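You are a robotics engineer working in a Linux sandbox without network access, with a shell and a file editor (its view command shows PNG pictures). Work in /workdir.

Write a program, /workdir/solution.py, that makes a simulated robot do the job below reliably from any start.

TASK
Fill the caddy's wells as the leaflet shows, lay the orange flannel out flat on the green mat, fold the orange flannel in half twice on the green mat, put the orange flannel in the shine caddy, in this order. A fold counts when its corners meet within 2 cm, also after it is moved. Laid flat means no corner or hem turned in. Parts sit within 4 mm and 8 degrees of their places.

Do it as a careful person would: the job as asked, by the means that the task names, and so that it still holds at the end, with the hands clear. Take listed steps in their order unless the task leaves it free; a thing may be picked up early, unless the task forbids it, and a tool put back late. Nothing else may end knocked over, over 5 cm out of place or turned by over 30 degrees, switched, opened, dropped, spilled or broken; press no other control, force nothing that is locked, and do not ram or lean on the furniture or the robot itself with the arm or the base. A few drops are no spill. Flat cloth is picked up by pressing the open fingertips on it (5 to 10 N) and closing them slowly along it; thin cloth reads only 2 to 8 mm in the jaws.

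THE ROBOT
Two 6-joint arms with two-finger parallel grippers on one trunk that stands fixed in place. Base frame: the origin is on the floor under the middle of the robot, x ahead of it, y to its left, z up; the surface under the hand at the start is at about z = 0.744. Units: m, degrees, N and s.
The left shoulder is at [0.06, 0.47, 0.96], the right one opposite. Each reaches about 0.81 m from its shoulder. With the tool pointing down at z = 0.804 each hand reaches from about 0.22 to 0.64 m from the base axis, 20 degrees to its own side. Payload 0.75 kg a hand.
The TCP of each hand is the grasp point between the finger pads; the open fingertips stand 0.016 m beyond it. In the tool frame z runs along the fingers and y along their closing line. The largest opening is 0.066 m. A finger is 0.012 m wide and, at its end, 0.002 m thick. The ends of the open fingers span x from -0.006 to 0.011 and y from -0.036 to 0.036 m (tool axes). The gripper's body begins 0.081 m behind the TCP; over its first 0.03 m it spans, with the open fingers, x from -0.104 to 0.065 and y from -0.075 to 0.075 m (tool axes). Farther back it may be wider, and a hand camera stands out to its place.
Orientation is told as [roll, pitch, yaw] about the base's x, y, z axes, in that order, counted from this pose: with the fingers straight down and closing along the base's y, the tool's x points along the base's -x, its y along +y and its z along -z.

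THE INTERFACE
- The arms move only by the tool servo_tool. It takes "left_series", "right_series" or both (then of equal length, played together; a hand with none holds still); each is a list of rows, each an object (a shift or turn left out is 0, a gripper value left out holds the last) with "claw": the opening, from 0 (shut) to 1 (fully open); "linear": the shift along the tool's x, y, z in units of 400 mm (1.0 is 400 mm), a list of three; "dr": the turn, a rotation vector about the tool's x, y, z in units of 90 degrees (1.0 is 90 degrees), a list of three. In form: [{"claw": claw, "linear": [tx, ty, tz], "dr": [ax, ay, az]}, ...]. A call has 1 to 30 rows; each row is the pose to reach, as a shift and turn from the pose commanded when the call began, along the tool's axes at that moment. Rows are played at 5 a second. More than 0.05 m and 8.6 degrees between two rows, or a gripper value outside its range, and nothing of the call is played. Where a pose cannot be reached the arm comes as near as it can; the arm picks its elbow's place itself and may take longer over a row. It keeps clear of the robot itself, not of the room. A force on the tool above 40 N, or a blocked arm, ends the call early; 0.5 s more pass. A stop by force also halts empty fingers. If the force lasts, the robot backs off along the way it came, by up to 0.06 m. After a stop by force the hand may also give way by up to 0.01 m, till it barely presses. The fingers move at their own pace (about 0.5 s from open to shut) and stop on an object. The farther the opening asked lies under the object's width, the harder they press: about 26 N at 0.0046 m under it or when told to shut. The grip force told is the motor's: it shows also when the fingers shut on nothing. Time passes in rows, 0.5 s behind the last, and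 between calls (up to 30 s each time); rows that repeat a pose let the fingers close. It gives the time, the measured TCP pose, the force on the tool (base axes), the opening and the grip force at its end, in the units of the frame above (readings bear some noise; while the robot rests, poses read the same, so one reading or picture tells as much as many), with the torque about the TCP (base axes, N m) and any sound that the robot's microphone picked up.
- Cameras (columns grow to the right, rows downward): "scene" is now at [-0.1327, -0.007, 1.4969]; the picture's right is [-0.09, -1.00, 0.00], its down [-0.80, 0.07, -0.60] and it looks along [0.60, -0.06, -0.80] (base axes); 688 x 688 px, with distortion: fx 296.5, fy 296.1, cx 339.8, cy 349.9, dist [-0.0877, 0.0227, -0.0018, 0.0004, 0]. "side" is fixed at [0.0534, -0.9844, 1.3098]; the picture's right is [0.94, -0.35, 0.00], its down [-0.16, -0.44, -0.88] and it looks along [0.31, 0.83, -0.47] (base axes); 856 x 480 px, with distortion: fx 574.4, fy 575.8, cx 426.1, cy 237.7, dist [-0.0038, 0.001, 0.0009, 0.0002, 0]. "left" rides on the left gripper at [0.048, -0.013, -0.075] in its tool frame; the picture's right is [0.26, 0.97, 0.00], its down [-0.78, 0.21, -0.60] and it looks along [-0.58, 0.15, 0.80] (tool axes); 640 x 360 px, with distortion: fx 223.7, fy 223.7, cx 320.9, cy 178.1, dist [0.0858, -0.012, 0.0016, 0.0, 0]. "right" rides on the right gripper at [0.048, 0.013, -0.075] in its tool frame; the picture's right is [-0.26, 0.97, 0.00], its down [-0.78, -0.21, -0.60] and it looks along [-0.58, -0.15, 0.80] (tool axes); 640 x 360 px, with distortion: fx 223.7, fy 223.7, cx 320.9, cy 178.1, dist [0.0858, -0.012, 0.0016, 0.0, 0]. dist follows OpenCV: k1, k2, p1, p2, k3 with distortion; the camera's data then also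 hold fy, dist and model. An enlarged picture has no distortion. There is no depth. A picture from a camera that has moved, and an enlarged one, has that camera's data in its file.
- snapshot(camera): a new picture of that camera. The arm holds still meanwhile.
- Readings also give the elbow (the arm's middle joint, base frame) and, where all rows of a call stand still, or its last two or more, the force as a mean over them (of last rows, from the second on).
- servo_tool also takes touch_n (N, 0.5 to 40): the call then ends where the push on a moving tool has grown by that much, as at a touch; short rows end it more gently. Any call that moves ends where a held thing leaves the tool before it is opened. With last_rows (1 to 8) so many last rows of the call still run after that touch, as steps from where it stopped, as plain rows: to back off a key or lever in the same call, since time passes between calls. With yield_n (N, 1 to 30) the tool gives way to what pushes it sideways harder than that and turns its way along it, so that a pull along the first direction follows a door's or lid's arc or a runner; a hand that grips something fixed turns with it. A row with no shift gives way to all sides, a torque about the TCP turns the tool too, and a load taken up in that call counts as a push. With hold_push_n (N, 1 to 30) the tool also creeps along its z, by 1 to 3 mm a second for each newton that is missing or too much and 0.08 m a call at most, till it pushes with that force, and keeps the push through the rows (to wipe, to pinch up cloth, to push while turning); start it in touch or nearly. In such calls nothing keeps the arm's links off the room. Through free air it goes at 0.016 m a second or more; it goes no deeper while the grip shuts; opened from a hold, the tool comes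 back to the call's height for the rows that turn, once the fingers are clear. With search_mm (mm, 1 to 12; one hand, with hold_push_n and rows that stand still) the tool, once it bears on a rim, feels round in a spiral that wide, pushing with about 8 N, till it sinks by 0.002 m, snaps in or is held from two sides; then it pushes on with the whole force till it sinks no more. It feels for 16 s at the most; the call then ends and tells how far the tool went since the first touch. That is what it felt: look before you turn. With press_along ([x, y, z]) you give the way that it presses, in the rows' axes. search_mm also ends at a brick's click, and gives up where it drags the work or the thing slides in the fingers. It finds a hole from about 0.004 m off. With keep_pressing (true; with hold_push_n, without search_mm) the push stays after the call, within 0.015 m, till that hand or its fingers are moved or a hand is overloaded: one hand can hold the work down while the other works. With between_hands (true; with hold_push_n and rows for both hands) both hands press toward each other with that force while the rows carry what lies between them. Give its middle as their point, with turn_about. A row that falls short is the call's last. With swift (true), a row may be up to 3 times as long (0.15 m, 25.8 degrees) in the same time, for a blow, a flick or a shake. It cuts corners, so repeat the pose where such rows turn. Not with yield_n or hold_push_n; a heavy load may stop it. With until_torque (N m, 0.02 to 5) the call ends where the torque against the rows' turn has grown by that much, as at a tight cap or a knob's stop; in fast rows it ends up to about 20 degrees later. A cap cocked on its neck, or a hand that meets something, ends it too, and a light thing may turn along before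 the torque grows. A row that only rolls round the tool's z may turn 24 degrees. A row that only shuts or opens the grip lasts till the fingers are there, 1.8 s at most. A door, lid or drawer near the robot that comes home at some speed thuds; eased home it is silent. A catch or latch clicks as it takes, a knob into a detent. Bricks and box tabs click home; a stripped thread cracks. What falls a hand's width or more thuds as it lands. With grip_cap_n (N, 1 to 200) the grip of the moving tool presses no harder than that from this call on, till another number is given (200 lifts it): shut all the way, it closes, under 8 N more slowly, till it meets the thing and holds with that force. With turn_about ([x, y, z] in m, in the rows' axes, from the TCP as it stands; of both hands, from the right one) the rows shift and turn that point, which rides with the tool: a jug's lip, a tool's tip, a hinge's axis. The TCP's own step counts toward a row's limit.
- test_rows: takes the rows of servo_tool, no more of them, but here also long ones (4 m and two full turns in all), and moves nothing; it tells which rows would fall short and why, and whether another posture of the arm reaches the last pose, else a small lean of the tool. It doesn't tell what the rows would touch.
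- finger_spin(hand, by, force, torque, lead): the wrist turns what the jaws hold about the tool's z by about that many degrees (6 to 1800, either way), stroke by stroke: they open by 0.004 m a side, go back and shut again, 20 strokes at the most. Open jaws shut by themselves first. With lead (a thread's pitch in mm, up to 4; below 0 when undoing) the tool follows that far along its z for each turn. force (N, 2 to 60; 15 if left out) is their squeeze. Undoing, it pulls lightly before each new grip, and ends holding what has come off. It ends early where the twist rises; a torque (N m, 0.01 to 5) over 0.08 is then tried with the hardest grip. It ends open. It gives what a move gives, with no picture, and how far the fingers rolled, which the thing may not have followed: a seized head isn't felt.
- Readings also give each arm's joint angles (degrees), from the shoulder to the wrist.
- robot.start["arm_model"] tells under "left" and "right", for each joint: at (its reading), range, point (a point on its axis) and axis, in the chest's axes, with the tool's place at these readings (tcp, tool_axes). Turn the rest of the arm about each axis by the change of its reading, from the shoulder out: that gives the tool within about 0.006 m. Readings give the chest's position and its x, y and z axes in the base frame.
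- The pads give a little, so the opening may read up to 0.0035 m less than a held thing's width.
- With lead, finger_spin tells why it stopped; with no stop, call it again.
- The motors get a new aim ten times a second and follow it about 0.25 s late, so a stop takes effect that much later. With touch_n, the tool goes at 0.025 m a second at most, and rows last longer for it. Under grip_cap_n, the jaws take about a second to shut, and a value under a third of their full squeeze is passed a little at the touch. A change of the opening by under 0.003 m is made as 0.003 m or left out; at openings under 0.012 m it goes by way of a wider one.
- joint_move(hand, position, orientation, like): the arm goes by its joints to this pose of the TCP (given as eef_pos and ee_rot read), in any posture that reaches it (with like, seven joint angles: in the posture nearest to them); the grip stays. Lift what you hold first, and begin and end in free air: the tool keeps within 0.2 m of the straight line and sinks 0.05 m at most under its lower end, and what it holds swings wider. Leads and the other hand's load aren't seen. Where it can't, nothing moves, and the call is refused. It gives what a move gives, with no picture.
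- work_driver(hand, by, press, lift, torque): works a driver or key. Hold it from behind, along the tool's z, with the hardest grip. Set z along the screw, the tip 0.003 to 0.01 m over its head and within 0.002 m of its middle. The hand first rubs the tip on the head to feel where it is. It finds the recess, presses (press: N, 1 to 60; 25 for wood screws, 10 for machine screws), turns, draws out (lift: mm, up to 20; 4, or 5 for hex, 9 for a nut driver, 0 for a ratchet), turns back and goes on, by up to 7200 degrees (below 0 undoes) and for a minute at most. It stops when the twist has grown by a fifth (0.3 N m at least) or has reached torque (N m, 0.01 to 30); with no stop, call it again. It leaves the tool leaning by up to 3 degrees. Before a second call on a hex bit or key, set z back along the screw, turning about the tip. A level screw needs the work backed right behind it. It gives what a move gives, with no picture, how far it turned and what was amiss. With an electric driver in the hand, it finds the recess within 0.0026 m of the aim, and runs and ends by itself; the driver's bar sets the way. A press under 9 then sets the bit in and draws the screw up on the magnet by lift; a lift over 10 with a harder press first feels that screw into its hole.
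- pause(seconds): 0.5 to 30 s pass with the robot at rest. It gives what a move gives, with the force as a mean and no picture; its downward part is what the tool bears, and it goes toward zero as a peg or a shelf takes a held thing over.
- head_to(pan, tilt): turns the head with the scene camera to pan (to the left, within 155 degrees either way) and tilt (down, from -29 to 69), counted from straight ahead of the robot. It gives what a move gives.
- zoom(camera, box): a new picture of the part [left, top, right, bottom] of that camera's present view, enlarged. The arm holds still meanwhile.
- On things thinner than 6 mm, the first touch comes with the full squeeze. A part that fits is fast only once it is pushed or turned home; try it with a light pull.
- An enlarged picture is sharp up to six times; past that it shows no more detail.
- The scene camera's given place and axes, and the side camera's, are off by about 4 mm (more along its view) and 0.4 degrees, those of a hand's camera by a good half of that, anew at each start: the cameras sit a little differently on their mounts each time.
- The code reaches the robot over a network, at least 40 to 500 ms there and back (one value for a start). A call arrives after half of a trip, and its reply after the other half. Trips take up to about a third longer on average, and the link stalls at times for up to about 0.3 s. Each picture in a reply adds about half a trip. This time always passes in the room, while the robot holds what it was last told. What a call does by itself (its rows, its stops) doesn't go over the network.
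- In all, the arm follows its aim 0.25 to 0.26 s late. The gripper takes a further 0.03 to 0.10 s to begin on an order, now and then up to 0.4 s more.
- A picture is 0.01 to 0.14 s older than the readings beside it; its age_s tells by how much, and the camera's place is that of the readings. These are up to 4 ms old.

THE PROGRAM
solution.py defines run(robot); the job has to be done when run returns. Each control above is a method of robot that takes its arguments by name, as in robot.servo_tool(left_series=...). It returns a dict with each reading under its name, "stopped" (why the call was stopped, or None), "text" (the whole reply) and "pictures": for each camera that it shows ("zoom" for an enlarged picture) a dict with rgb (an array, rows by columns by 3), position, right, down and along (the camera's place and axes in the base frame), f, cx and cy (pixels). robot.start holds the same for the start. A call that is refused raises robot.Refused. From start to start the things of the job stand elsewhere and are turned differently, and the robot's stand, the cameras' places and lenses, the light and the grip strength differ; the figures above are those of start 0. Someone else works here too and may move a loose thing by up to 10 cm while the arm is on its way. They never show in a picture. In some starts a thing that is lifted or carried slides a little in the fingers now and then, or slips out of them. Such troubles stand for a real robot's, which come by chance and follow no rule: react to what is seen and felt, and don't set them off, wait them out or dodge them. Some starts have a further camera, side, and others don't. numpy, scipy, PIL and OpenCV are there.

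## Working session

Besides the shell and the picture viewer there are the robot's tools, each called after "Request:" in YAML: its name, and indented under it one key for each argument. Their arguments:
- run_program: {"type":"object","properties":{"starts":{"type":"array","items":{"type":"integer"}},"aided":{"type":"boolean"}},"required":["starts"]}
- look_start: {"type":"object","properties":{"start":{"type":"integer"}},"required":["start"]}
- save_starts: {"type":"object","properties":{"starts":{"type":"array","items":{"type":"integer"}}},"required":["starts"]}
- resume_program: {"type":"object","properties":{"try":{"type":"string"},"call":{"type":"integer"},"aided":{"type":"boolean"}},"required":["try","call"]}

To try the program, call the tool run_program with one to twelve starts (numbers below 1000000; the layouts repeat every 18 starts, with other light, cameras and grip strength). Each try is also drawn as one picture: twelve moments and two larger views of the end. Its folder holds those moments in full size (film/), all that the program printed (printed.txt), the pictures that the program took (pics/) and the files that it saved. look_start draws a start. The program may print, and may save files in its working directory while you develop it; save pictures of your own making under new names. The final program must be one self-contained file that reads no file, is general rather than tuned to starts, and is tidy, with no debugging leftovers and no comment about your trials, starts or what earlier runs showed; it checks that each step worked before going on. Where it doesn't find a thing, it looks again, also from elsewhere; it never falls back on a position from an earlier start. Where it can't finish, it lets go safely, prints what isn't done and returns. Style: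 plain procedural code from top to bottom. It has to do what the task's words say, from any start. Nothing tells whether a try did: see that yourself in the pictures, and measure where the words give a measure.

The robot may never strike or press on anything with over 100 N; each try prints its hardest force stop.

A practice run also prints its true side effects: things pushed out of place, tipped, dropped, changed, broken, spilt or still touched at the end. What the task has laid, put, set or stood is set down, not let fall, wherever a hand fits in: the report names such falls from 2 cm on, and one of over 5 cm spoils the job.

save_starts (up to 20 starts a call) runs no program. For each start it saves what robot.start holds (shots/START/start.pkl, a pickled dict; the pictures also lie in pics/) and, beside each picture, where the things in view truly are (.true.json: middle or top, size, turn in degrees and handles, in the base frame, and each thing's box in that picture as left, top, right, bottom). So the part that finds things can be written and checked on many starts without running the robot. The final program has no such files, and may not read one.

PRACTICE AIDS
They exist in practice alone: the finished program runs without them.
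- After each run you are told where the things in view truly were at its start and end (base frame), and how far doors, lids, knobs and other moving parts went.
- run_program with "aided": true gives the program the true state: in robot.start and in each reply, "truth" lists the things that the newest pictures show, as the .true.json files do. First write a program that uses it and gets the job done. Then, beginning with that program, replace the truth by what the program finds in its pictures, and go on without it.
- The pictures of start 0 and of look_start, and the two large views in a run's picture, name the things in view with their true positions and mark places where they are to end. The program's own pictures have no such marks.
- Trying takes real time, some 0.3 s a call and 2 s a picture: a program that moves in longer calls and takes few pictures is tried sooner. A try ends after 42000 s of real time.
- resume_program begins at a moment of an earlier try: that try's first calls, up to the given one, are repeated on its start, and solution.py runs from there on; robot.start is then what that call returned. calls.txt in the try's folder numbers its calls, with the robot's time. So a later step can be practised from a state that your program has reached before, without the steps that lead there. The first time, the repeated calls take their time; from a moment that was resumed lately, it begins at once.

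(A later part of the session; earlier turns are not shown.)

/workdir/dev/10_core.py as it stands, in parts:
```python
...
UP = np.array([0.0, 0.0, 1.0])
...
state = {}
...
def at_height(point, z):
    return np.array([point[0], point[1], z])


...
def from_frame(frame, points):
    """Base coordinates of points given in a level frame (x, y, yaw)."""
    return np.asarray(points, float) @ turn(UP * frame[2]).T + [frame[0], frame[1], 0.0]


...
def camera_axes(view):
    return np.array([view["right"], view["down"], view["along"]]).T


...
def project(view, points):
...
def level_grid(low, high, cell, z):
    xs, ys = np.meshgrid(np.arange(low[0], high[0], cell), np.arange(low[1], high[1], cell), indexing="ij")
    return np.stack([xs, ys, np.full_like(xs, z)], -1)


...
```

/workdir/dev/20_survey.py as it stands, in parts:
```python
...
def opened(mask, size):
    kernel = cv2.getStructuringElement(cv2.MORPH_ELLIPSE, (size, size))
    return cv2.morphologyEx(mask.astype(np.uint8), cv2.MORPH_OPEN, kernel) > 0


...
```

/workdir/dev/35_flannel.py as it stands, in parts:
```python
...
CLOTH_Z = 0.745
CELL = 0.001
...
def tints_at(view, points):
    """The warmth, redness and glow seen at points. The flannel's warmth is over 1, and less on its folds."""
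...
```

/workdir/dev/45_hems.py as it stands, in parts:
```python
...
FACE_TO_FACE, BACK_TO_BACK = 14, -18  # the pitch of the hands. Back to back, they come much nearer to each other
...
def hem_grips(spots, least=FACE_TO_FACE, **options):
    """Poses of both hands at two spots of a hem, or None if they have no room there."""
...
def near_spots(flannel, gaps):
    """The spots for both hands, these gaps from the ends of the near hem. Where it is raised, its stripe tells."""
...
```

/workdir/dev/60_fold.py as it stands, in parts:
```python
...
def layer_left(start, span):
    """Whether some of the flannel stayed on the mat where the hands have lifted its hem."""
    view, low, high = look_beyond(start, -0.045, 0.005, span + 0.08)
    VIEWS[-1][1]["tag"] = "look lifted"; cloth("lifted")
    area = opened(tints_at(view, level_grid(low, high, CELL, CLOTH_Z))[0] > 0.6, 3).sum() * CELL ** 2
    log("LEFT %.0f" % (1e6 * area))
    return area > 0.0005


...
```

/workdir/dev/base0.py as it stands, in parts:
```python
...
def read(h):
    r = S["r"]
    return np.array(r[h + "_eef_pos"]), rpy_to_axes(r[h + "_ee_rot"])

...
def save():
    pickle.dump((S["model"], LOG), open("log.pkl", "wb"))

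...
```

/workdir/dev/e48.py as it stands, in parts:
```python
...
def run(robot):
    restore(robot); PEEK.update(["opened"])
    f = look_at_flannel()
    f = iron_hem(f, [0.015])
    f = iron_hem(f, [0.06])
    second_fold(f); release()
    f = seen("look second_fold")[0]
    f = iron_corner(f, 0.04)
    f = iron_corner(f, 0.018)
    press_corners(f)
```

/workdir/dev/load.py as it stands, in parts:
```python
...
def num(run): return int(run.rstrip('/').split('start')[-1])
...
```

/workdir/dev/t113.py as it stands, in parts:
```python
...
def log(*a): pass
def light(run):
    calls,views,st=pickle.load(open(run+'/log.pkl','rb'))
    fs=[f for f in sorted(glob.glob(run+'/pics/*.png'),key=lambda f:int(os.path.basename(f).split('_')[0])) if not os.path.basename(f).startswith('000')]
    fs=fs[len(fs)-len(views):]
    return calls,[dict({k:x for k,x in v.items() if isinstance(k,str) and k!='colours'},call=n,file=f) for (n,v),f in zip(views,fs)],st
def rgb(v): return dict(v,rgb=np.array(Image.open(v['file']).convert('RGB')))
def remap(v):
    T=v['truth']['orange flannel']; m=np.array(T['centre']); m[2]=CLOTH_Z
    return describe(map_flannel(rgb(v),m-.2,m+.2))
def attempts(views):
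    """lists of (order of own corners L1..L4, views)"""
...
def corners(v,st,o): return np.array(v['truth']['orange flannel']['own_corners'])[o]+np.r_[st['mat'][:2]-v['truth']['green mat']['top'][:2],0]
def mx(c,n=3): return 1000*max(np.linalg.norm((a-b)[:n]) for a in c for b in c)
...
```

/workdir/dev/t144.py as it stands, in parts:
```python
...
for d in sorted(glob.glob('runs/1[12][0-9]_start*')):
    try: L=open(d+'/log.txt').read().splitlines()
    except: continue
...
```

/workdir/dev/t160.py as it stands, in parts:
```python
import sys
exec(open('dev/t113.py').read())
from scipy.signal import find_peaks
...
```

View /workdir/pics/m.png

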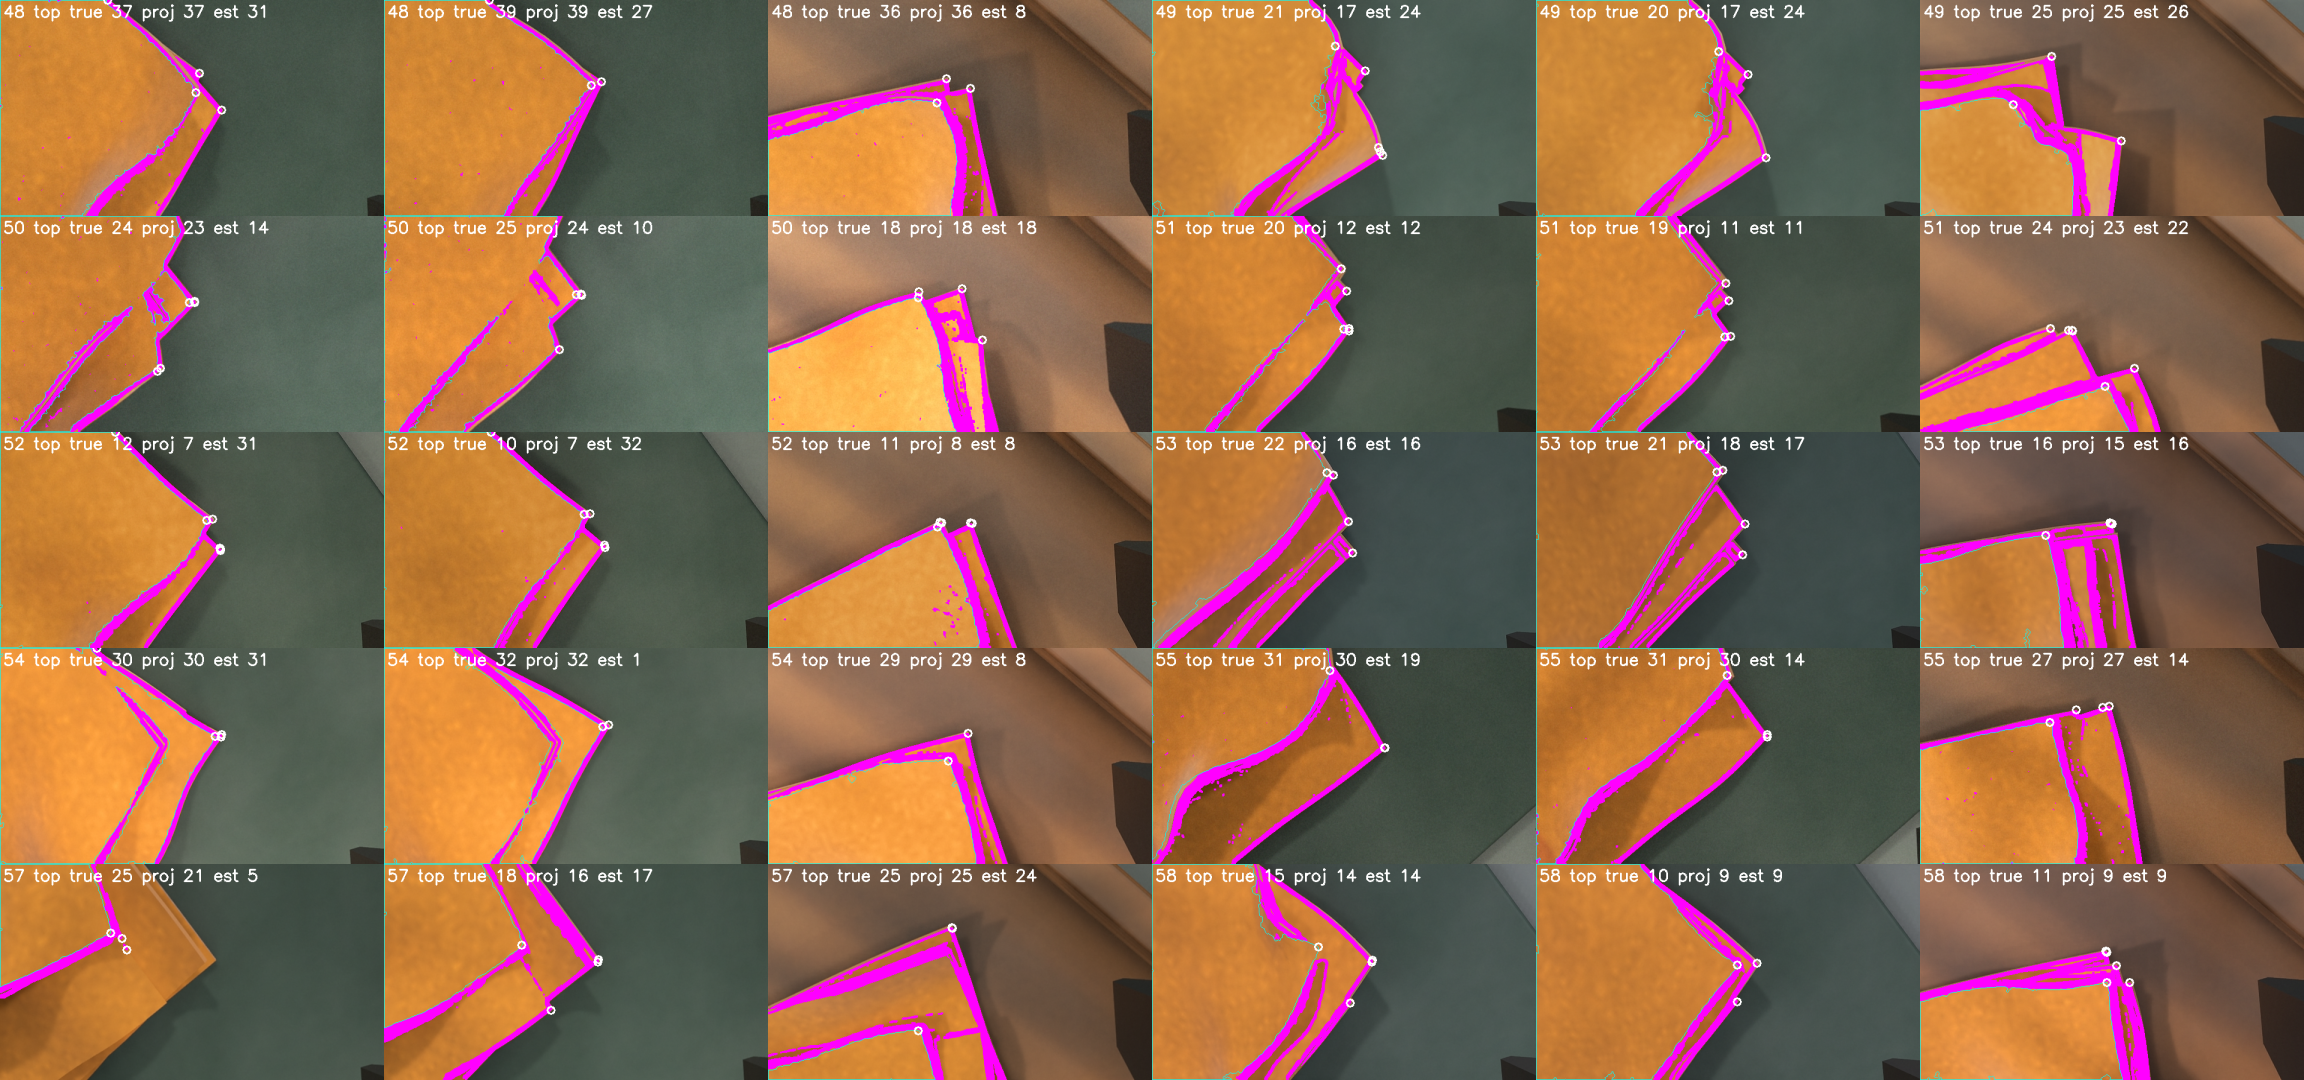

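```bash
cd /workdir && cat > dev/t161.py <<'EOF'
# lifted views of fold 2 with outcome. t161.py runs...
import sys
exec(open('dev/t113.py').read())
ims=[]
for run in sys.argv[1:]:
    if not os.path.exists(run+'/log.pkl'): continue
    calls,views,st=light(run); state.update(st)
    if not views: continue
    L=[l.split()[-1] for l in open(run+'/log.txt') if ' LEFT ' in l]; i=0; s=''
    for n,(o,vs) in enumerate(attempts(views)):
      for j,v in enumerate(vs):
        if v['tag']!='look lifted': continue
        nx=next((u for u in vs[j:] if u['tag']=='look second_fold'),None)
        if nx is None: continue
        c=corners(v,st,o); e=corners(nx,st,o); d=mx(e[2:]); 
        s+=' | %s z3 %.0f z4 %.0f ->%.0f/%.0f'%(L[i],1000*c[2,2]-744,1000*c[3,2]-744,d,mx(e))
        if d>60 or int(L[i])>0 or c[3,2]<.77:
            im=cv2.resize(rgb(v)['rgb'],(380,380),interpolation=cv2.INTER_AREA)
            for k,col in ((2,(0,0,255)),(3,(255,255,255))): cv2.circle(im,tuple(int(x*380/688) for x in project(v,c[k])),4,col,1)
            cv2.putText(im,'%s.%d %s ->%.0f/%.0f'%(num(run),n,L[i],d,mx(e)),(3,20),0,.6,(255,255,255),2); ims.append(im)
        i+=1
    print(run[5:],s)
ims=ims[:18]
while len(ims)%6: ims.append(0*ims[0])
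Image.fromarray(np.vstack([np.hstack(ims[i:i+6]) for i in range(0,len(ims),6)])).save('pics/m.png')
EOF
python3 dev/t161.py runs/119_* runs/121_* runs/124_*; cat dev/40_cloth.py | sed -n 1,85p; sed -n '/^def hem_grip(/,/^def hem_poses/p;/^def near_spots/,$p' dev/45_hems.py
```

```text
119_start1  | 0 z3 75 z4 29 ->180/187 | 0 z3 87 z4 74 ->18/26
119_start11 
119_start12  | 0 z3 90 z4 78 ->19/19 | 0 z3 91 z4 77 ->24/29
119_start14 
119_start16  | 0 z3 88 z4 65 ->23/23 | 19 z3 87 z4 64 ->31/33
119_start20  | 353 z3 91 z4 64 ->31/31 | 346 z3 88 z4 86 ->14/16
119_start26  | 0 z3 81 z4 76 ->69/78 | 0 z3 81 z4 76 ->34/34
119_start3  | 129 z3 91 z4 64 ->31/33 | 230 z3 78 z4 73 ->30/31
119_start35  | 0 z3 92 z4 67 ->21/26 | 0 z3 86 z4 59 ->40/40
119_start5  | 223 z3 73 z4 70 ->17/23 | 218 z3 78 z4 73 ->16/22
119_start7  | 582 z3 72 z4 12 ->20/278 | 0 z3 54 z4 37 ->7/130 | 0 z3 83 z4 60 ->37/37
119_start9  | 0 z3 83 z4 38 ->107/119 | 0 z3 81 z4 76 ->20/20
121_start36  | 0 z3 87 z4 77 ->19/24 | 0 z3 92 z4 80 ->26/26
121_start37  | 0 z3 89 z4 81 ->6/11
121_start38  | 164 z3 80 z4 79 ->23/23
121_start39  | 85 z3 72 z4 63 ->15/25
121_start40  | 70 z3 91 z4 9 ->179/186 | 0 z3 81 z4 69 ->27/30 | 0 z3 81 z4 71 ->20/32 | 0 z3 69 z4 68 ->32/39 | 0 z3 75 z4 63 ->36/37
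121_start41  | 0 z3 67 z4 62 ->11/27
121_start42  | 109 z3 85 z4 64 ->28/35
121_start43 
121_start44  | 391 z3 88 z4 65 ->23/26
121_start45  | 177 z3 96 z4 81 ->40/61 | 205 z3 80 z4 66 ->144/144 | 190 z3 93 z4 65 ->34/34 | 199 z3 86 z4 69 ->22/24
121_start46  | 0 z3 89 z4 62 ->27/39
121_start47  | 0 z3 83 z4 80 ->14/14
124_start48  | 0 z3 84 z4 57 ->26/33
124_start49  | 0 z3 63 z4 58 ->25/25
124_start50  | 0 z3 77 z4 78 ->18/22
124_start51  | 402 z3 88 z4 65 ->23/23
124_start52  | 0 z3 92 z4 80 ->14/14
124_start53  | 0 z3 72 z4 60 ->16/32
124_start54  | 0 z3 82 z4 69 ->27/27
124_start55  | 0 z3 80 z4 63 ->40/40
124_start56  | 48 z3 71 z4 1 ->141/141
124_start57  | 56 z3 91 z4 79 ->27/36
124_start58  | 0 z3 70 z4 72 ->18/26
124_start59  | 282 z3 86 z4 10 ->137/141


# ---------------------------------------------------------------- handling cloth


def pressing(hand, point, facing, pitch=0, tilt=np.zeros(3)):
    """A free pose with both fingertips on the surface at a point, pitched about as asked, or None."""
    for lean in sorted(range(-44, 45, 2), key=lambda lean: abs(lean - pitch)):
        heel = 0.0035 + 0.003 * abs(math.sin(math.radians(lean)))
        pose = leaning(hand, surface_at(point) + heel * UP, facing, heading(facing), [lean], tilt)
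        if pose is not None:
            return pose
    return None


def thickness(hand):
    """What the shut jaws hold, with what their squeeze takes away."""
    return opening(hand) + 0.000022 * state["readings"][hand + "_finger_force"]


def holding(hands):
    return all(opening(hand) > 0.001 for hand in hands)


def bear_down(hands, push):
    """Has the motors press the fingertips straight down with a force, where they stand."""
    aims = {}
    for hand in hands:
        q, first = readings_for(hand, *state["goal"][hand]), state["aim"][hand]
        state["push"][hand], state["going"][hand] = push, np.array([0.0, push > 0, 0.0, 0.0, 0.0, 0.0])
        last = motor_aim(hand, q, state["going"][hand])
        aims[hand] = [blend(hand, first, last, share, False) for share in (0.25, 0.5, 0.75, 1.0)]
    play(aims)


def slide_jaws(shifts, width):
    """Brings the pressing jaws slowly to a width while each hand moves by its shift. At last they shut at once."""
    first, starts, push = max(opening(hand) for hand in shifts), goals(shifts), max(state["push"].values())
    for _ in range(4):
        now = max(opening(hand) for hand in shifts)
        widths = np.linspace(now, width, math.ceil(abs(width - now) / 0.0045 + 1e-6) + 1)[1:]
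        widths = np.repeat(np.r_[widths[:-1][widths[:-1] > 0.012], width], 2)
        shares = (np.convolve(np.r_[now, widths], [0.5, 0.5], "valid") - first) / (width - first)
        paths = {hand: [shifted(starts[hand], shift * share) for share in shares] for hand, shift in shifts.items()}
        if not follow(paths, widths=widths)["stopped"]:
            break
        for hand, shift in shifts.items():
            state["goal"][hand] = shifted(starts[hand], shift * (opening(hand) - first) / (width - first))
        if all(abs(opening(hand) - width) < 0.004 for hand in shifts):
            break
        bear_down(shifts, push)
    set_jaws({hand: width for hand in shifts})


def rise(hands, shift):
    """Lifts the hands off the surface that they pressed on."""
    bear_down(hands, 0.0)
    go(goals(hands), shift, step=0.012)


def press(poses, push):
    """Sets the fingertips down exactly, from just above, and presses."""
    go(poses, 0.004 * UP, step=0.007)
    settle(poses, 0.0008, 3)
    go(poses, step=0.004)
    bear_down(poses, push)


def pinch(poses, shifts, width, push=8.0, lift=0.02 * UP):
    """From above their poses, presses the open fingertips on the cloth, closes them along it and lifts a little.

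    Each hand moves by its shift as the jaws gather the cloth. One that stays empty tries again, more firmly."""
    empty = poses
    for more in (0.0, 3.0):
        go(empty, 0.025 * UP, step=0.02, jaws=width)
        press(empty, push + more)
        peek(empty, "push")
        slide_jaws({hand: shifts[hand] for hand in empty}, 0.0)
        peek(empty, "shut")
        rise(empty, lift)
        peek(empty, "up")
        empty = {hand: pose for hand, pose in empty.items() if thickness(hand) < 0.0017}
        if not empty:
            return True
    return False
def hem_grip(hand, spot, toward, pitch, roll=0.0, depth=HEM - HEM_WIDTH / 2):
    """A pose with the jaws across a hem, their middle so deep inside a spot, or None. Rolled, the outer finger bears.

    The fingers lean along the hem toward a point. With a pitch below zero, the hand has its back to that point."""
    point, inward = spot
    inside, along = point + depth * inward, np.cross(inward, UP)
    if np.all(np.abs(to_frame(state["caddy"], inside)[:2]) < CADDY_HALF + 0.025):
        return None
    facing = bearing(along if (along @ (toward - point) > 0) == (pitch >= 0) else -along)
    return pressing(hand, inside, facing, pitch, roll * inward)


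def hem_grips(spots, least=FACE_TO_FACE, **options):
    """Poses of both hands at two spots of a hem, or None if they have no room there."""
    for pitch in least + np.sign(least) * np.array([0, 8, 16]):
        poses = {hand: hem_grip(hand, spots[hand], spots[other(hand)][0], pitch, **options) for hand in HANDS}
        if None in poses.values():
            break
        if apart(poses):
            return poses
    return None


def come_over(poses):
    """Brings leaning hands over their poses from the side of their wrists, so that they keep clear of each other."""
    approach({hand: shifted(pose, -0.06 * at_height(pose[1][:, 2], 0.0)) for hand, pose in poses.items()})


def pinch_hem(poses, spots):
    """Gathers a hem against the fingers that stand on the cloth. False, with the hands clear, if one stays empty."""
    come_over(poses)
    if pinch(poses, {hand: (HEM_WIDTH / 2 + 0.001) * spots[hand][1] for hand in poses}, HEM_WIDTH):
        log("HEM", ["%.4f" % thickness(hand) for hand in poses])
        return True
    let_go(poses)
    return False


def hem_poses(points, yaw, pitch):
def near_spots(flannel, gaps):
    """The spots for both hands, these gaps from the ends of the near hem. Where it is raised, its stripe tells."""
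    left, right, _ = near_hem(flannel, flannel["frame"][2])
    along, dents = level(right - left), dent_depths(flannel, left, right)
    depths = np.minimum(np.median([dents[3:15], dents[-15:-3]], 1),
                        stripe_depths(flannel, left, right)[::2] - FIRST_STRIPE + 0.005)
    ends = [end + SIDE[hand] * gap * along + max(depth, -0.025) * np.cross(UP, along)
            for hand, end, gap, depth in zip(HANDS, (left, right), gaps, depths)]
    return {hand: (end, np.cross(UP, level(ends[1] - ends[0]))) for hand, end in zip(HANDS, ends)}
```

View /workdir/pics/m.png

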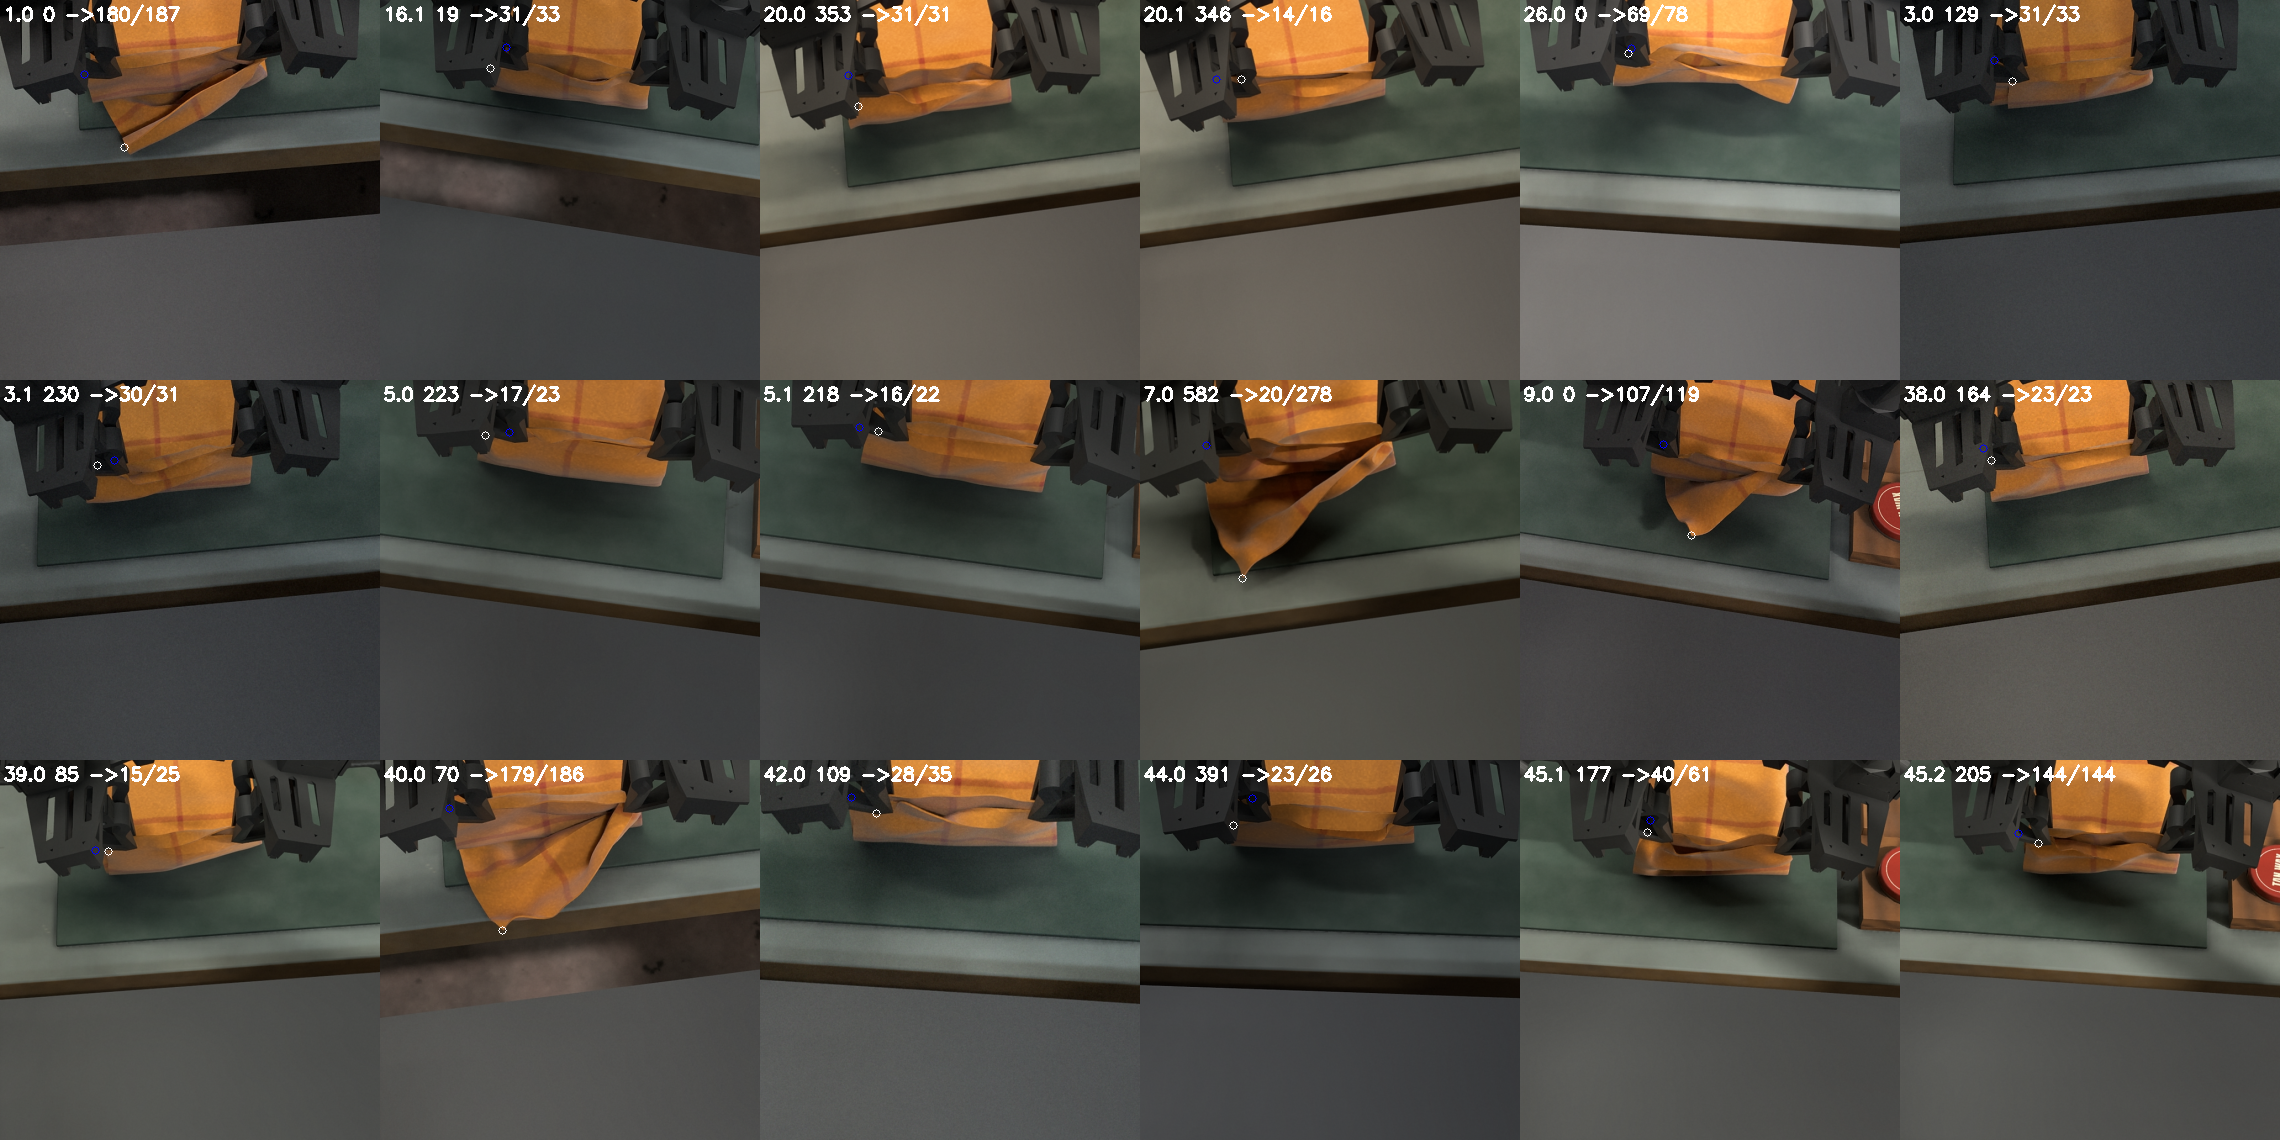

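```bash
cd /workdir && cat > dev/t162.py <<'EOF'
import sys
exec(open('dev/t113.py').read())
rows=[]
for run in sys.argv[1:]:
    if not os.path.exists(run+'/log.pkl'): continue
    calls,views,st=light(run); state.update(st)
    if not views: continue
    for n,(o,vs) in enumerate(attempts(views)):
      for j,v in enumerate(vs):
        if v['tag']!='look lifted': continue
        c=corners(v,st,o); v=rgb(v)
        ray=camera_axes(v)@np.array([344-v['cx'],344-v['cy'],v['f']]); m=v['position']+ray*(CLOTH_Z-v['position'][2])/ray[2]
        start=np.array([min(.275,st['mat'][0]-.087),m[1],st['mat'][2]])
        g=level_grid((0.0,-0.09),(0.11,0.09),CELL,CLOTH_Z); w,_,glow=tints_at(v,from_frame(start,g))
        out=[]
        for mask in (opened(w>0.6,3),opened(w>0.8,5),opened(glow>0.6,5)):
            a=np.cumsum(mask.sum(1)); out.append('reach %3d area50 %4d'%(np.searchsorted(a,150),a[50]))
        rows.append((out[2],'%s.%d z4 %2.0f | '%(run[5:8]+'/'+str(num(run)),n,1000*c[3,2]-744)+' | '.join(out)))
for r in sorted(rows)[:16]+sorted(rows)[-3:]: print(r[1])
EOF
python3 dev/t162.py runs/119_* runs/121_* runs/124_*; sed -n '/^def hem_poses/,/^def brush_stages/p' dev/45_hems.py;  sed -n '/^def let_go/,/^def drag/p' dev/40_cloth.py; for r in 119_start1 119_start7 119_start9 121_start40 124_start56 124_start59 124_start52 124_start50 124_start57 124_start58 124_start53 124_start49 124_start48; do echo $r $(grep -E " HEM | LEFT " runs/$r/log.txt | grep -B1 LEFT | grep HEM | sed 's/.*HEM//' | tr -d "' \n"); done
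```

```text
119/7.0 z4 12 | reach   3 area50 3911 | reach   3 area50 3622 | reach   3 area50 3515
121/40.0 z4  9 | reach   8 area50 3592 | reach   9 area50 3124 | reach   8 area50 3544
124/56.0 z4  1 | reach   9 area50 3038 | reach  10 area50 2692 | reach  10 area50 2964
119/9.0 z4 38 | reach  17 area50 1869 | reach  18 area50 1686 | reach  18 area50 1718
119/1.0 z4 29 | reach  24 area50 1674 | reach  25 area50 1487 | reach  25 area50 1647
124/59.0 z4 10 | reach  28 area50 1742 | reach  28 area50 1600 | reach  28 area50 1587
119/7.0 z4 37 | reach  39 area50 1388 | reach  40 area50 1176 | reach  40 area50  975
121/40.3 z4 71 | reach  47 area50  551 | reach  50 area50  245 | reach  47 area50  547
119/3.1 z4 73 | reach  49 area50  247 | reach  50 area50  190 | reach  49 area50  230
124/48.0 z4 57 | reach  49 area50  230 | reach  52 area50   58 | reach  51 area50  100
119/9.1 z4 76 | reach  50 area50  180 | reach  52 area50  106 | reach  52 area50  112
124/49.0 z4 58 | reach  54 area50    8 | reach  59 area50    0 | reach  55 area50    0
124/50.0 z4 78 | reach  53 area50   49 | reach  55 area50   11 | reach  55 area50    9
119/20.0 z4 64 | reach  55 area50    0 | reach  57 area50    0 | reach  57 area50    0
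121/40.4 z4 68 | reach  58 area50    0 | reach  62 area50    0 | reach  58 area50    0
124/54.0 z4 69 | reach  57 area50    0 | reach  66 area50    0 | reach  58 area50    0
124/52.0 z4 80 | reach  67 area50    0 | reach  73 area50    0 | reach  69 area50    0
121/44.0 z4 65 | reach  65 area50    0 | reach  70 area50    0 | reach  70 area50    0
124/51.0 z4 65 | reach  68 area50    0 | reach  70 area50    0 | reach  70 area50    0
def hem_poses(points, yaw, pitch):
    """Poses of the hands that hold a hem at two points, with their jaws along a bearing."""
    return side_by_side({hand: (point, yaw - SIDE[hand] * np.sign(pitch) * math.pi / 2,
                                -SIDE[hand] * abs(pitch) * heading(yaw + math.pi / 2))
                         for hand, point in zip(HANDS, points)})


def hem_hold(place, reach, height, hold):
    """Poses of the hands at a height over the mat and so far beyond a place. The hold is their span and their pitch."""
    points = from_frame(place, [[reach, SIDE[hand] * hold[0] / 2, MAT_Z + height] for hand in HANDS])
    return hem_poses(points, place[2], hold[1])


def follow_both(path, step):
    follow({hand: [poses[hand] for poses in path] for hand in HANDS}, step=step)


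def carry_hem(place, stages, hold, step):
    """Takes the hem in both hands through stages, each a reach beyond a place and a height."""
    follow_both([hem_hold(place, reach, height, hold) for reach, height in stages], step)


def brush_stages(place, length):
def let_go(hands):
    """Opens the jaws over the cloth and lifts them clear of it."""
    set_jaws({hand: 0.04 for hand in hands}, 4)
    go(goals(hands), 0.06 * UP, step=0.02)


def drag(starts, ends):
119_start1 [0.0107,0.0028][0.0041,0.0066]
119_start7 [0.0033,0.0092][0.0037,0.0041][0.0097,0.0038]
119_start9 [0.0025,0.0069][0.0025,0.0024]
121_start40 [0.0100,0.0106][0.0034,0.0030][0.0037,0.0034][0.0030,0.0034][0.0105,0.0042]
124_start56 [0.0032,0.0090]
124_start59 [0.0091,0.0082]
124_start52 [0.0034,0.0043]
124_start50 [0.0038,0.0037]
124_start57 [0.0034,0.0025]
124_start58 [0.0100,0.0039]
124_start53 [0.0046,0.0032]
124_start49 [0.0034,0.0033]
124_start48 [0.0071,0.0040]
```

```bash
cd /workdir && cat > dev/t163.py <<'EOF'
import sys
exec(open('dev/t113.py').read())
rows=[]
for run in sys.argv[1:]:
    if not os.path.exists(run+'/log.pkl'): continue
    calls,views,st=light(run); state.update(st)
    if not views: continue
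    for n,(o,vs) in enumerate(attempts(views)):
      for j,v in enumerate(vs):
        if v['tag']!='look lifted': continue
        z4=1000*corners(v,st,o)[3,2]-744
        b=[u for u in vs[:j] if u['tag'] in('look turn_strip','look second_fold')][-1]; c=corners(b,st,o); f=remap(b)
        spots=near_spots(f,(f['sides'][2]-.111,.014))
        depth=next((d for d in np.arange(.01,.026,.003) if hem_grips(spots,BACK_TO_BACK,roll=3.5,depth=d)),0)
        p,inw=spots['left']; R=np.array([inw,np.cross(UP,inw),UP]).T; outer=at_height(p+(depth-.02)*inw,.744)
        rows.append((z4,'%-8s z4 %2.0f depth %2.0f x %.3f  A(%3.0f %3.0f %2.0f) B(%3.0f %3.0f %2.0f)'%(run[5:8]+'/%d.%d'%(num(run),n),z4,1000*depth,p[0],*(1000*(c[3]-outer)@R),*(1000*(c[2]-outer)@R))))
rows=sorted(rows); h=(len(rows)+1)//2
for a,b in zip(rows[:h],rows[h:]+[(0,'')]): print(a[1],'  ||  ',b[1])
EOF
python3 dev/t163.py runs/119_* runs/121_* runs/124_*
```

```text
124/56.0 z4  1 depth 10 x 0.306  A(  1   8  1) B(  5  23  5)   ||   119/35.0 z4 67 depth 10 x 0.341  A(  9  23  9) B( 16  22 12)
121/40.0 z4  9 depth 10 x 0.335  A(  7  25  1) B(  4  23 10)   ||   121/40.4 z4 68 depth 10 x 0.337  A( 11  24  6) B(  8  24 17)
124/59.0 z4 10 depth 10 x 0.290  A(  9  17  6) B(  8  25  6)   ||   121/40.2 z4 69 depth 10 x 0.334  A(  9  23  9) B( 29  14 15)
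119/7.0  z4 12 depth 10 x 0.298  A( 13  27  1) B( 10  24 11)   ||   121/45.4 z4 69 depth 10 x 0.300  A(  8  13  4) B( 17  20 20)
119/1.0  z4 29 depth 10 x 0.331  A(  5  16  1) B(  7  29  2)   ||   124/54.0 z4 69 depth 10 x 0.298  A(  7  26  4) B(  6  22 10)
119/7.0  z4 37 depth 22 x 0.238  A(  4  27 -3) B( -3  18 14)   ||   119/5.0  z4 70 depth 10 x 0.291  A(  9  26 10) B( 25   9  3)
119/9.0  z4 38 depth 10 x 0.292  A( 10  14  1) B( 23  16 18)   ||   121/40.3 z4 71 depth 10 x 0.345  A(  5  22  5) B(  3  17 24)
124/48.0 z4 57 depth 10 x 0.300  A(  6  26  1) B( 10  18 19)   ||   124/58.0 z4 72 depth 10 x 0.327  A(  7  20  1) B( 12  19 19)
124/49.0 z4 58 depth 10 x 0.293  A(  8  27  1) B(  9  28  3)   ||   119/3.1  z4 73 depth 10 x 0.303  A(  9  27 11) B( 10  20 16)
119/35.1 z4 59 depth 10 x 0.343  A( 11  25  1) B(  7  23 12)   ||   119/5.1  z4 73 depth 10 x 0.292  A(  8  24  1) B( 13  26 17)
119/7.2  z4 60 depth 10 x 0.293  A(  8  12  1) B( 15  24 18)   ||   119/1.1  z4 74 depth 10 x 0.339  A( 12  18 13) B( 10  24 19)
124/53.0 z4 60 depth 10 x 0.329  A( 11  28  7) B( 15  23 14)   ||   119/26.0 z4 76 depth 10 x 0.293  A(  7  21 10) B( 15  14 11)
121/41.0 z4 62 depth 10 x 0.291  A( 11  28  7) B( 22  22  7)   ||   119/26.1 z4 76 depth 10 x 0.296  A( 12  18  9) B( 11  17 20)
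121/46.0 z4 62 depth 10 x 0.335  A(  9  26 10) B( 12  23 14)   ||   119/9.1  z4 76 depth 10 x 0.290  A(  8  25  1) B( 20  12 18)
121/39.0 z4 63 depth 10 x 0.297  A(  6  18  4) B( 14  26 17)   ||   119/12.1 z4 77 depth 10 x 0.301  A(  8  26  2) B( 11  22 23)
121/40.5 z4 63 depth 10 x 0.340  A(  8  26  2) B(  8  19 15)   ||   121/36.0 z4 77 depth 10 x 0.297  A(  7  22  1) B(  4  26 11)
124/55.0 z4 63 depth 10 x 0.321  A(  8  19  1) B( 15  25  7)   ||   119/12.0 z4 78 depth 10 x 0.296  A( 12  23 13) B( 13  22 22)
119/16.1 z4 64 depth 10 x 0.335  A( 10  26  9) B( 17  11 19)   ||   124/50.0 z4 78 depth 13 x 0.252  A(  5  25  4) B( 12  12 14)
119/20.0 z4 64 depth 10 x 0.294  A( 11  27  8) B(  6  26 10)   ||   121/38.0 z4 79 depth 10 x 0.293  A(  9  20  8) B( 16  30 10)
119/3.0  z4 64 depth 10 x 0.292  A(  6  17  2) B(  9  28 16)   ||   124/57.0 z4 79 depth 10 x 0.293  A( 10  25 11) B(  8  22 18)
121/42.0 z4 64 depth 10 x 0.303  A(  9  18  1) B(  8  23  8)   ||   121/36.1 z4 80 depth 10 x 0.305  A(  7  17 10) B( 10  18 21)
119/16.0 z4 65 depth 10 x 0.337  A(  9  21 12) B( 10  18 10)   ||   121/47.0 z4 80 depth 10 x 0.298  A( 10  27  9) B( 20  26 10)
121/44.0 z4 65 depth 10 x 0.293  A( 10  24  9) B( 11  22 16)   ||   124/52.0 z4 80 depth 10 x 0.326  A(  7  25  2) B( 13  17 15)
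121/45.3 z4 65 depth 10 x 0.287  A( 10  27  3) B( 17  10 20)   ||   121/37.0 z4 81 depth 10 x 0.332  A(  7  24  7) B(  9  26  8)
124/51.0 z4 65 depth 10 x 0.291  A(  9  14  1) B( 15 -10 14)   ||   121/45.1 z4 81 depth 10 x 0.291  A( 10  22 13) B( 16  23 14)
121/45.2 z4 66 depth 10 x 0.300  A(  9  19 12) B( 13  23 15)   ||   119/20.1 z4 86 depth 10 x 0.297  A(  7  21 10) B( 12  25 16)
```

```bash
cd /workdir && grep -A8 THICK runs/124_start49/log.txt | cut -c1-220 | head -12; grep -n "def cloth" -A14 dev/dbg.py; python3 dev/t113.py crimp_packet,stow runs/121_* runs/119_* | grep -B1 stow | grep -v '^--' | cut -c1-72 | paste - -
```

```text
613 t1087 THICK 0.0025
613 t1087 CLOTH up 0.24 [[0.371, -0.022, 0.759], [0.362, -0.035, 0.746], [0.365, -0.034, 0.745], [0.368, -0.038, 0.759]] top 0.769 sides [0.0163 0.0205 0.0033 0.0149]
615 t1096 CLOTH laid 0.25 [[0.499, -0.326, 0.759], [0.475, -0.322, 0.754], [0.476, -0.321, 0.752], [0.483, -0.336, 0.763]] top 0.772 sides [0.0193 0.0248 0.0024 0.0199]
620 t1102 CLOTH look stow A 0.251 S [154. 125.  93. 131.] G [17.  2.  8.  9.] N 88 [ 18.  31.  50. -25.   0. -39. 144.] 0.26 [[0.499, -0.325, 0.758], [0.475, -0.322, 0.753], [0.476, -0.32, 0.751], [0.483, -0.335, 0.763]]
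620 t1102 MARK look stow
620 t1102 STANDS right [(50, 10), (95, 10), (140, 10), (140, 10)]
71:def cloth(tag=""):
72-    t = thing("orange flannel"); c = np.array(t["own_corners"])
73-    log("CLOTH", tag, t["lies_open"], t["own_corners"], "top", t["top_z"], "sides", np.linalg.norm(c - np.roll(c, 1, 0), axis=1))
74-    return c + np.r_[state["mat"][:2] - thing("green mat")["top"][:2], 0]
75:def cloth_now():
76-    return np.array(thing("orange flannel")["own_corners"])
77-def look(tag, centre=None, r=0.22):
78-    m = state["mat"] if centre is None else centre
79-    scene_zoom(corners_of([m[0], m[1], 0], (r, r), MAT_Z if centre is None else centre[2]))
80-    return cloth(tag)
81-STYLE = {"rounds": 12, "tries": 1, "jaws": 0.05, "grip": 0.075, "bias": 0.004}
82-PEEK = set()
83-def pairs(c): return np.round(1000 * np.sort([np.linalg.norm(a - b) for i, a in enumerate(c) for b in c[:i]]))
84-def seen(tag):
85-    f = look_at_flannel(); VIEWS[-1][1]["tag"] = tag
86-    c = cloth("%s A %.3f S %s G %s N %.0f %s" % (tag, f["area"] / FLANNEL ** 2, np.round(f["sides"] * 1000), np.round(f["gaps"] * 1000), 1000 * near_hem(f, state["mat"][2])[2], state["why"]))
87-    mark(tag + "." * sum(k.rstrip(".") == tag for k in MARKS))
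88-    if "fold" in tag or "carried" in tag or "missed" in tag: log("PAIRS", pairs(c))
89-    return f, c
 36.1 crimp_pa z1 (  0   3  1) (  9   5  1) (  8   2  5) max 11 xy 11 to	 36.1 stow     z3 ( -0   1  5) (  8  -3  5) (  3  -5  7) max 10 xy  9 to
 37.0 crimp_pa z1 (  1   1  3) (  0   1  5) (  0   0  7) max  7 xy  1 to	 37.0 stow     z3 (  1  -3  8) ( -2  -8  7) ( -9  -8  9) max 15 xy 12 to
 38.0 crimp_pa z3 (  7   0  2) (  8  -2  3) (  1   2  6) max  9 xy  9 to	 38.0 stow     z8 (  6  -1  2) (  6  -3  4) ( -6   1  4) max 12 xy 12 to
 39.0 crimp_pa z1 (  0   1  3) (  0  11  8) ( -1   8 12) max 15 xy 11 to	 39.0 stow     z4 (  2  -2  4) ( -2   6  9) ( -6   7 13) max 16 xy 12 to
 40.3 crimp_pa z4 (-14 -11 -2) ( 11  -3  6) ( -5  -1 11) max 27 xy 26 to	 40.3 stow     z4 (-11 -12  1) ( 11 -20  6) ( -3 -17 16) max 25 xy 24 to
 40.5 crimp_pa z4 ( -3  -4  4) (  7 -10  4) ( -3  -5 12) max 14 xy 13 to	 40.5 stow     z6 ( -1  -3  5) (  8 -11  5) ( -3  -7 17) max 19 xy 14 to
 41.0 crimp_pa z3 (  7  -4  0) (  6  -6 12) ( -2  -1  9) max 15 xy  9 to	 41.0 stow     z11 (  5  -6 -1) (  2 -13  9) ( -6 -10  7) max 16 xy 13 t
 42.0 crimp_pa z1 ( -1  -0  7) ( -2   3 10) ( -5  -1 17) max 18 xy  5 to	 42.0 stow     z5 (  2  -4  9) ( -2  -2 10) ( -8  -3 17) max 19 xy  9 to
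 44.0 crimp_pa z1 (  2   1  2) (  0   8  2) ( -5  11 11) max 16 xy 12 to	 44.0 stow     z3 (  3  -1  3) (  1   6  2) ( -6   9 15) max 18 xy 13 to
 45.4 crimp_pa z4 (  3  -3  0) (  6  -6  8) ( -3  -8 15) max 17 xy 10 to	 45.4 stow     z10 (  3  -2  1) (  6  -8  7) ( -3  -8 13) max 15 xy 10 t
 46.0 crimp_pa z1 ( -1   1  6) ( -4  10  6) (-10  14  8) max 19 xy 18 to	 46.0 stow     z3 (  1  -3 10) ( -1   3 11) ( -8   9 12) max 17 xy 15 to
 47.0 crimp_pa z1 (  5  -7  2) (  2   3  1) (  6   2  2) max 10 xy 10 to	 47.0 stow     z3 (  4  -9  2) (  1   1  1) (  2   1  3) max 11 xy 11 to
  1.1 crimp_pa z4 ( -1  -1  3) ( -0  -2  3) (-17 -12  3) max 21 xy 21 to	  1.1 stow     z8 ( -0  -3  6) ( -3  -8  5) (-19 -15  3) max 24 xy 24 to
 12.1 crimp_pa z1 (  4  -5  5) ( 13 -12  4) ( 10 -17  8) max 21 xy 20 to	 12.1 stow     z5 (  3  -5  6) ( 10 -14  3) (  7 -12 10) max 17 xy 17 to
 16.1 crimp_pa z4 (  2  -2  1) (  1  -1  2) ( -1   7  1) max  9 xy  9 to	 16.1 stow     z8 (  2  -2  0) (  2   2  1) (  1   7  3) max 10 xy  9 to
 20.1 crimp_pa z1 (  4  -1  2) (  7   3  3) (  7   1 12) max 14 xy  8 to	 20.1 stow     z3 (  4  -2  3) (  4   1  5) (  2   1 14) max 14 xy  4 to
 26.1 crimp_pa z2 (  1  -1  2) ( 20  -2 -1) ( -1   4  8) max 23 xy 21 to	 26.1 stow     z9 (  1  -4  5) ( 15 -19 -6) (  3  -9  4) max 25 xy 24 to
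  3.1 crimp_pa z4 ( -7   4  2) ( 19 -10 -2) (  4  -2  1) max 30 xy 30 to	  3.1 stow     z9 ( -6   1  1) ( 13 -13  0) ( -3  -8  1) max 23 xy 23 to
  3.1 stow     z9 ( -6   1  1) ( 13 -14  0) ( -3  -8  1) max 24 xy 24 to	 35.1 crimp_pa z1 (-21  -7  1) (  4  14  2) (-11  17 12) max 33 xy 33 to
 35.1 stow     z7 (-20  -8 -3) (  2  11  4) (-14  17 11) max 30 xy 29 to	 35.1 stow     z7 (-20  -8 -3) (  2  12  4) (-16  16  9) max 30 xy 29 to
  5.1 crimp_pa z4 (  5  -1  3) (  7  -3  6) ( -1  -6 12) max 14 xy  9 to	  5.1 stow     z9 (  4  -3  2) (  2 -13  4) ( -7 -12 10) max 17 xy 14 to
  7.2 crimp_pa z1 (  1   6  2) (  8   8  7) ( -2  -9 19) max 23 xy 20 to	  7.2 stow     z3 (  1   2  3) (  5   1  9) ( -8  -8 24) max 26 xy 16 to
  9.1 crimp_pa z7 (  8  -2  0) ( 10  -4  0) ( -4  -1  7) max 16 xy 14 to	  9.1 stow     z16 (  9  -3  0) ( 11  -6 -2) (  3  -6  4) max 13 xy 12 t
```

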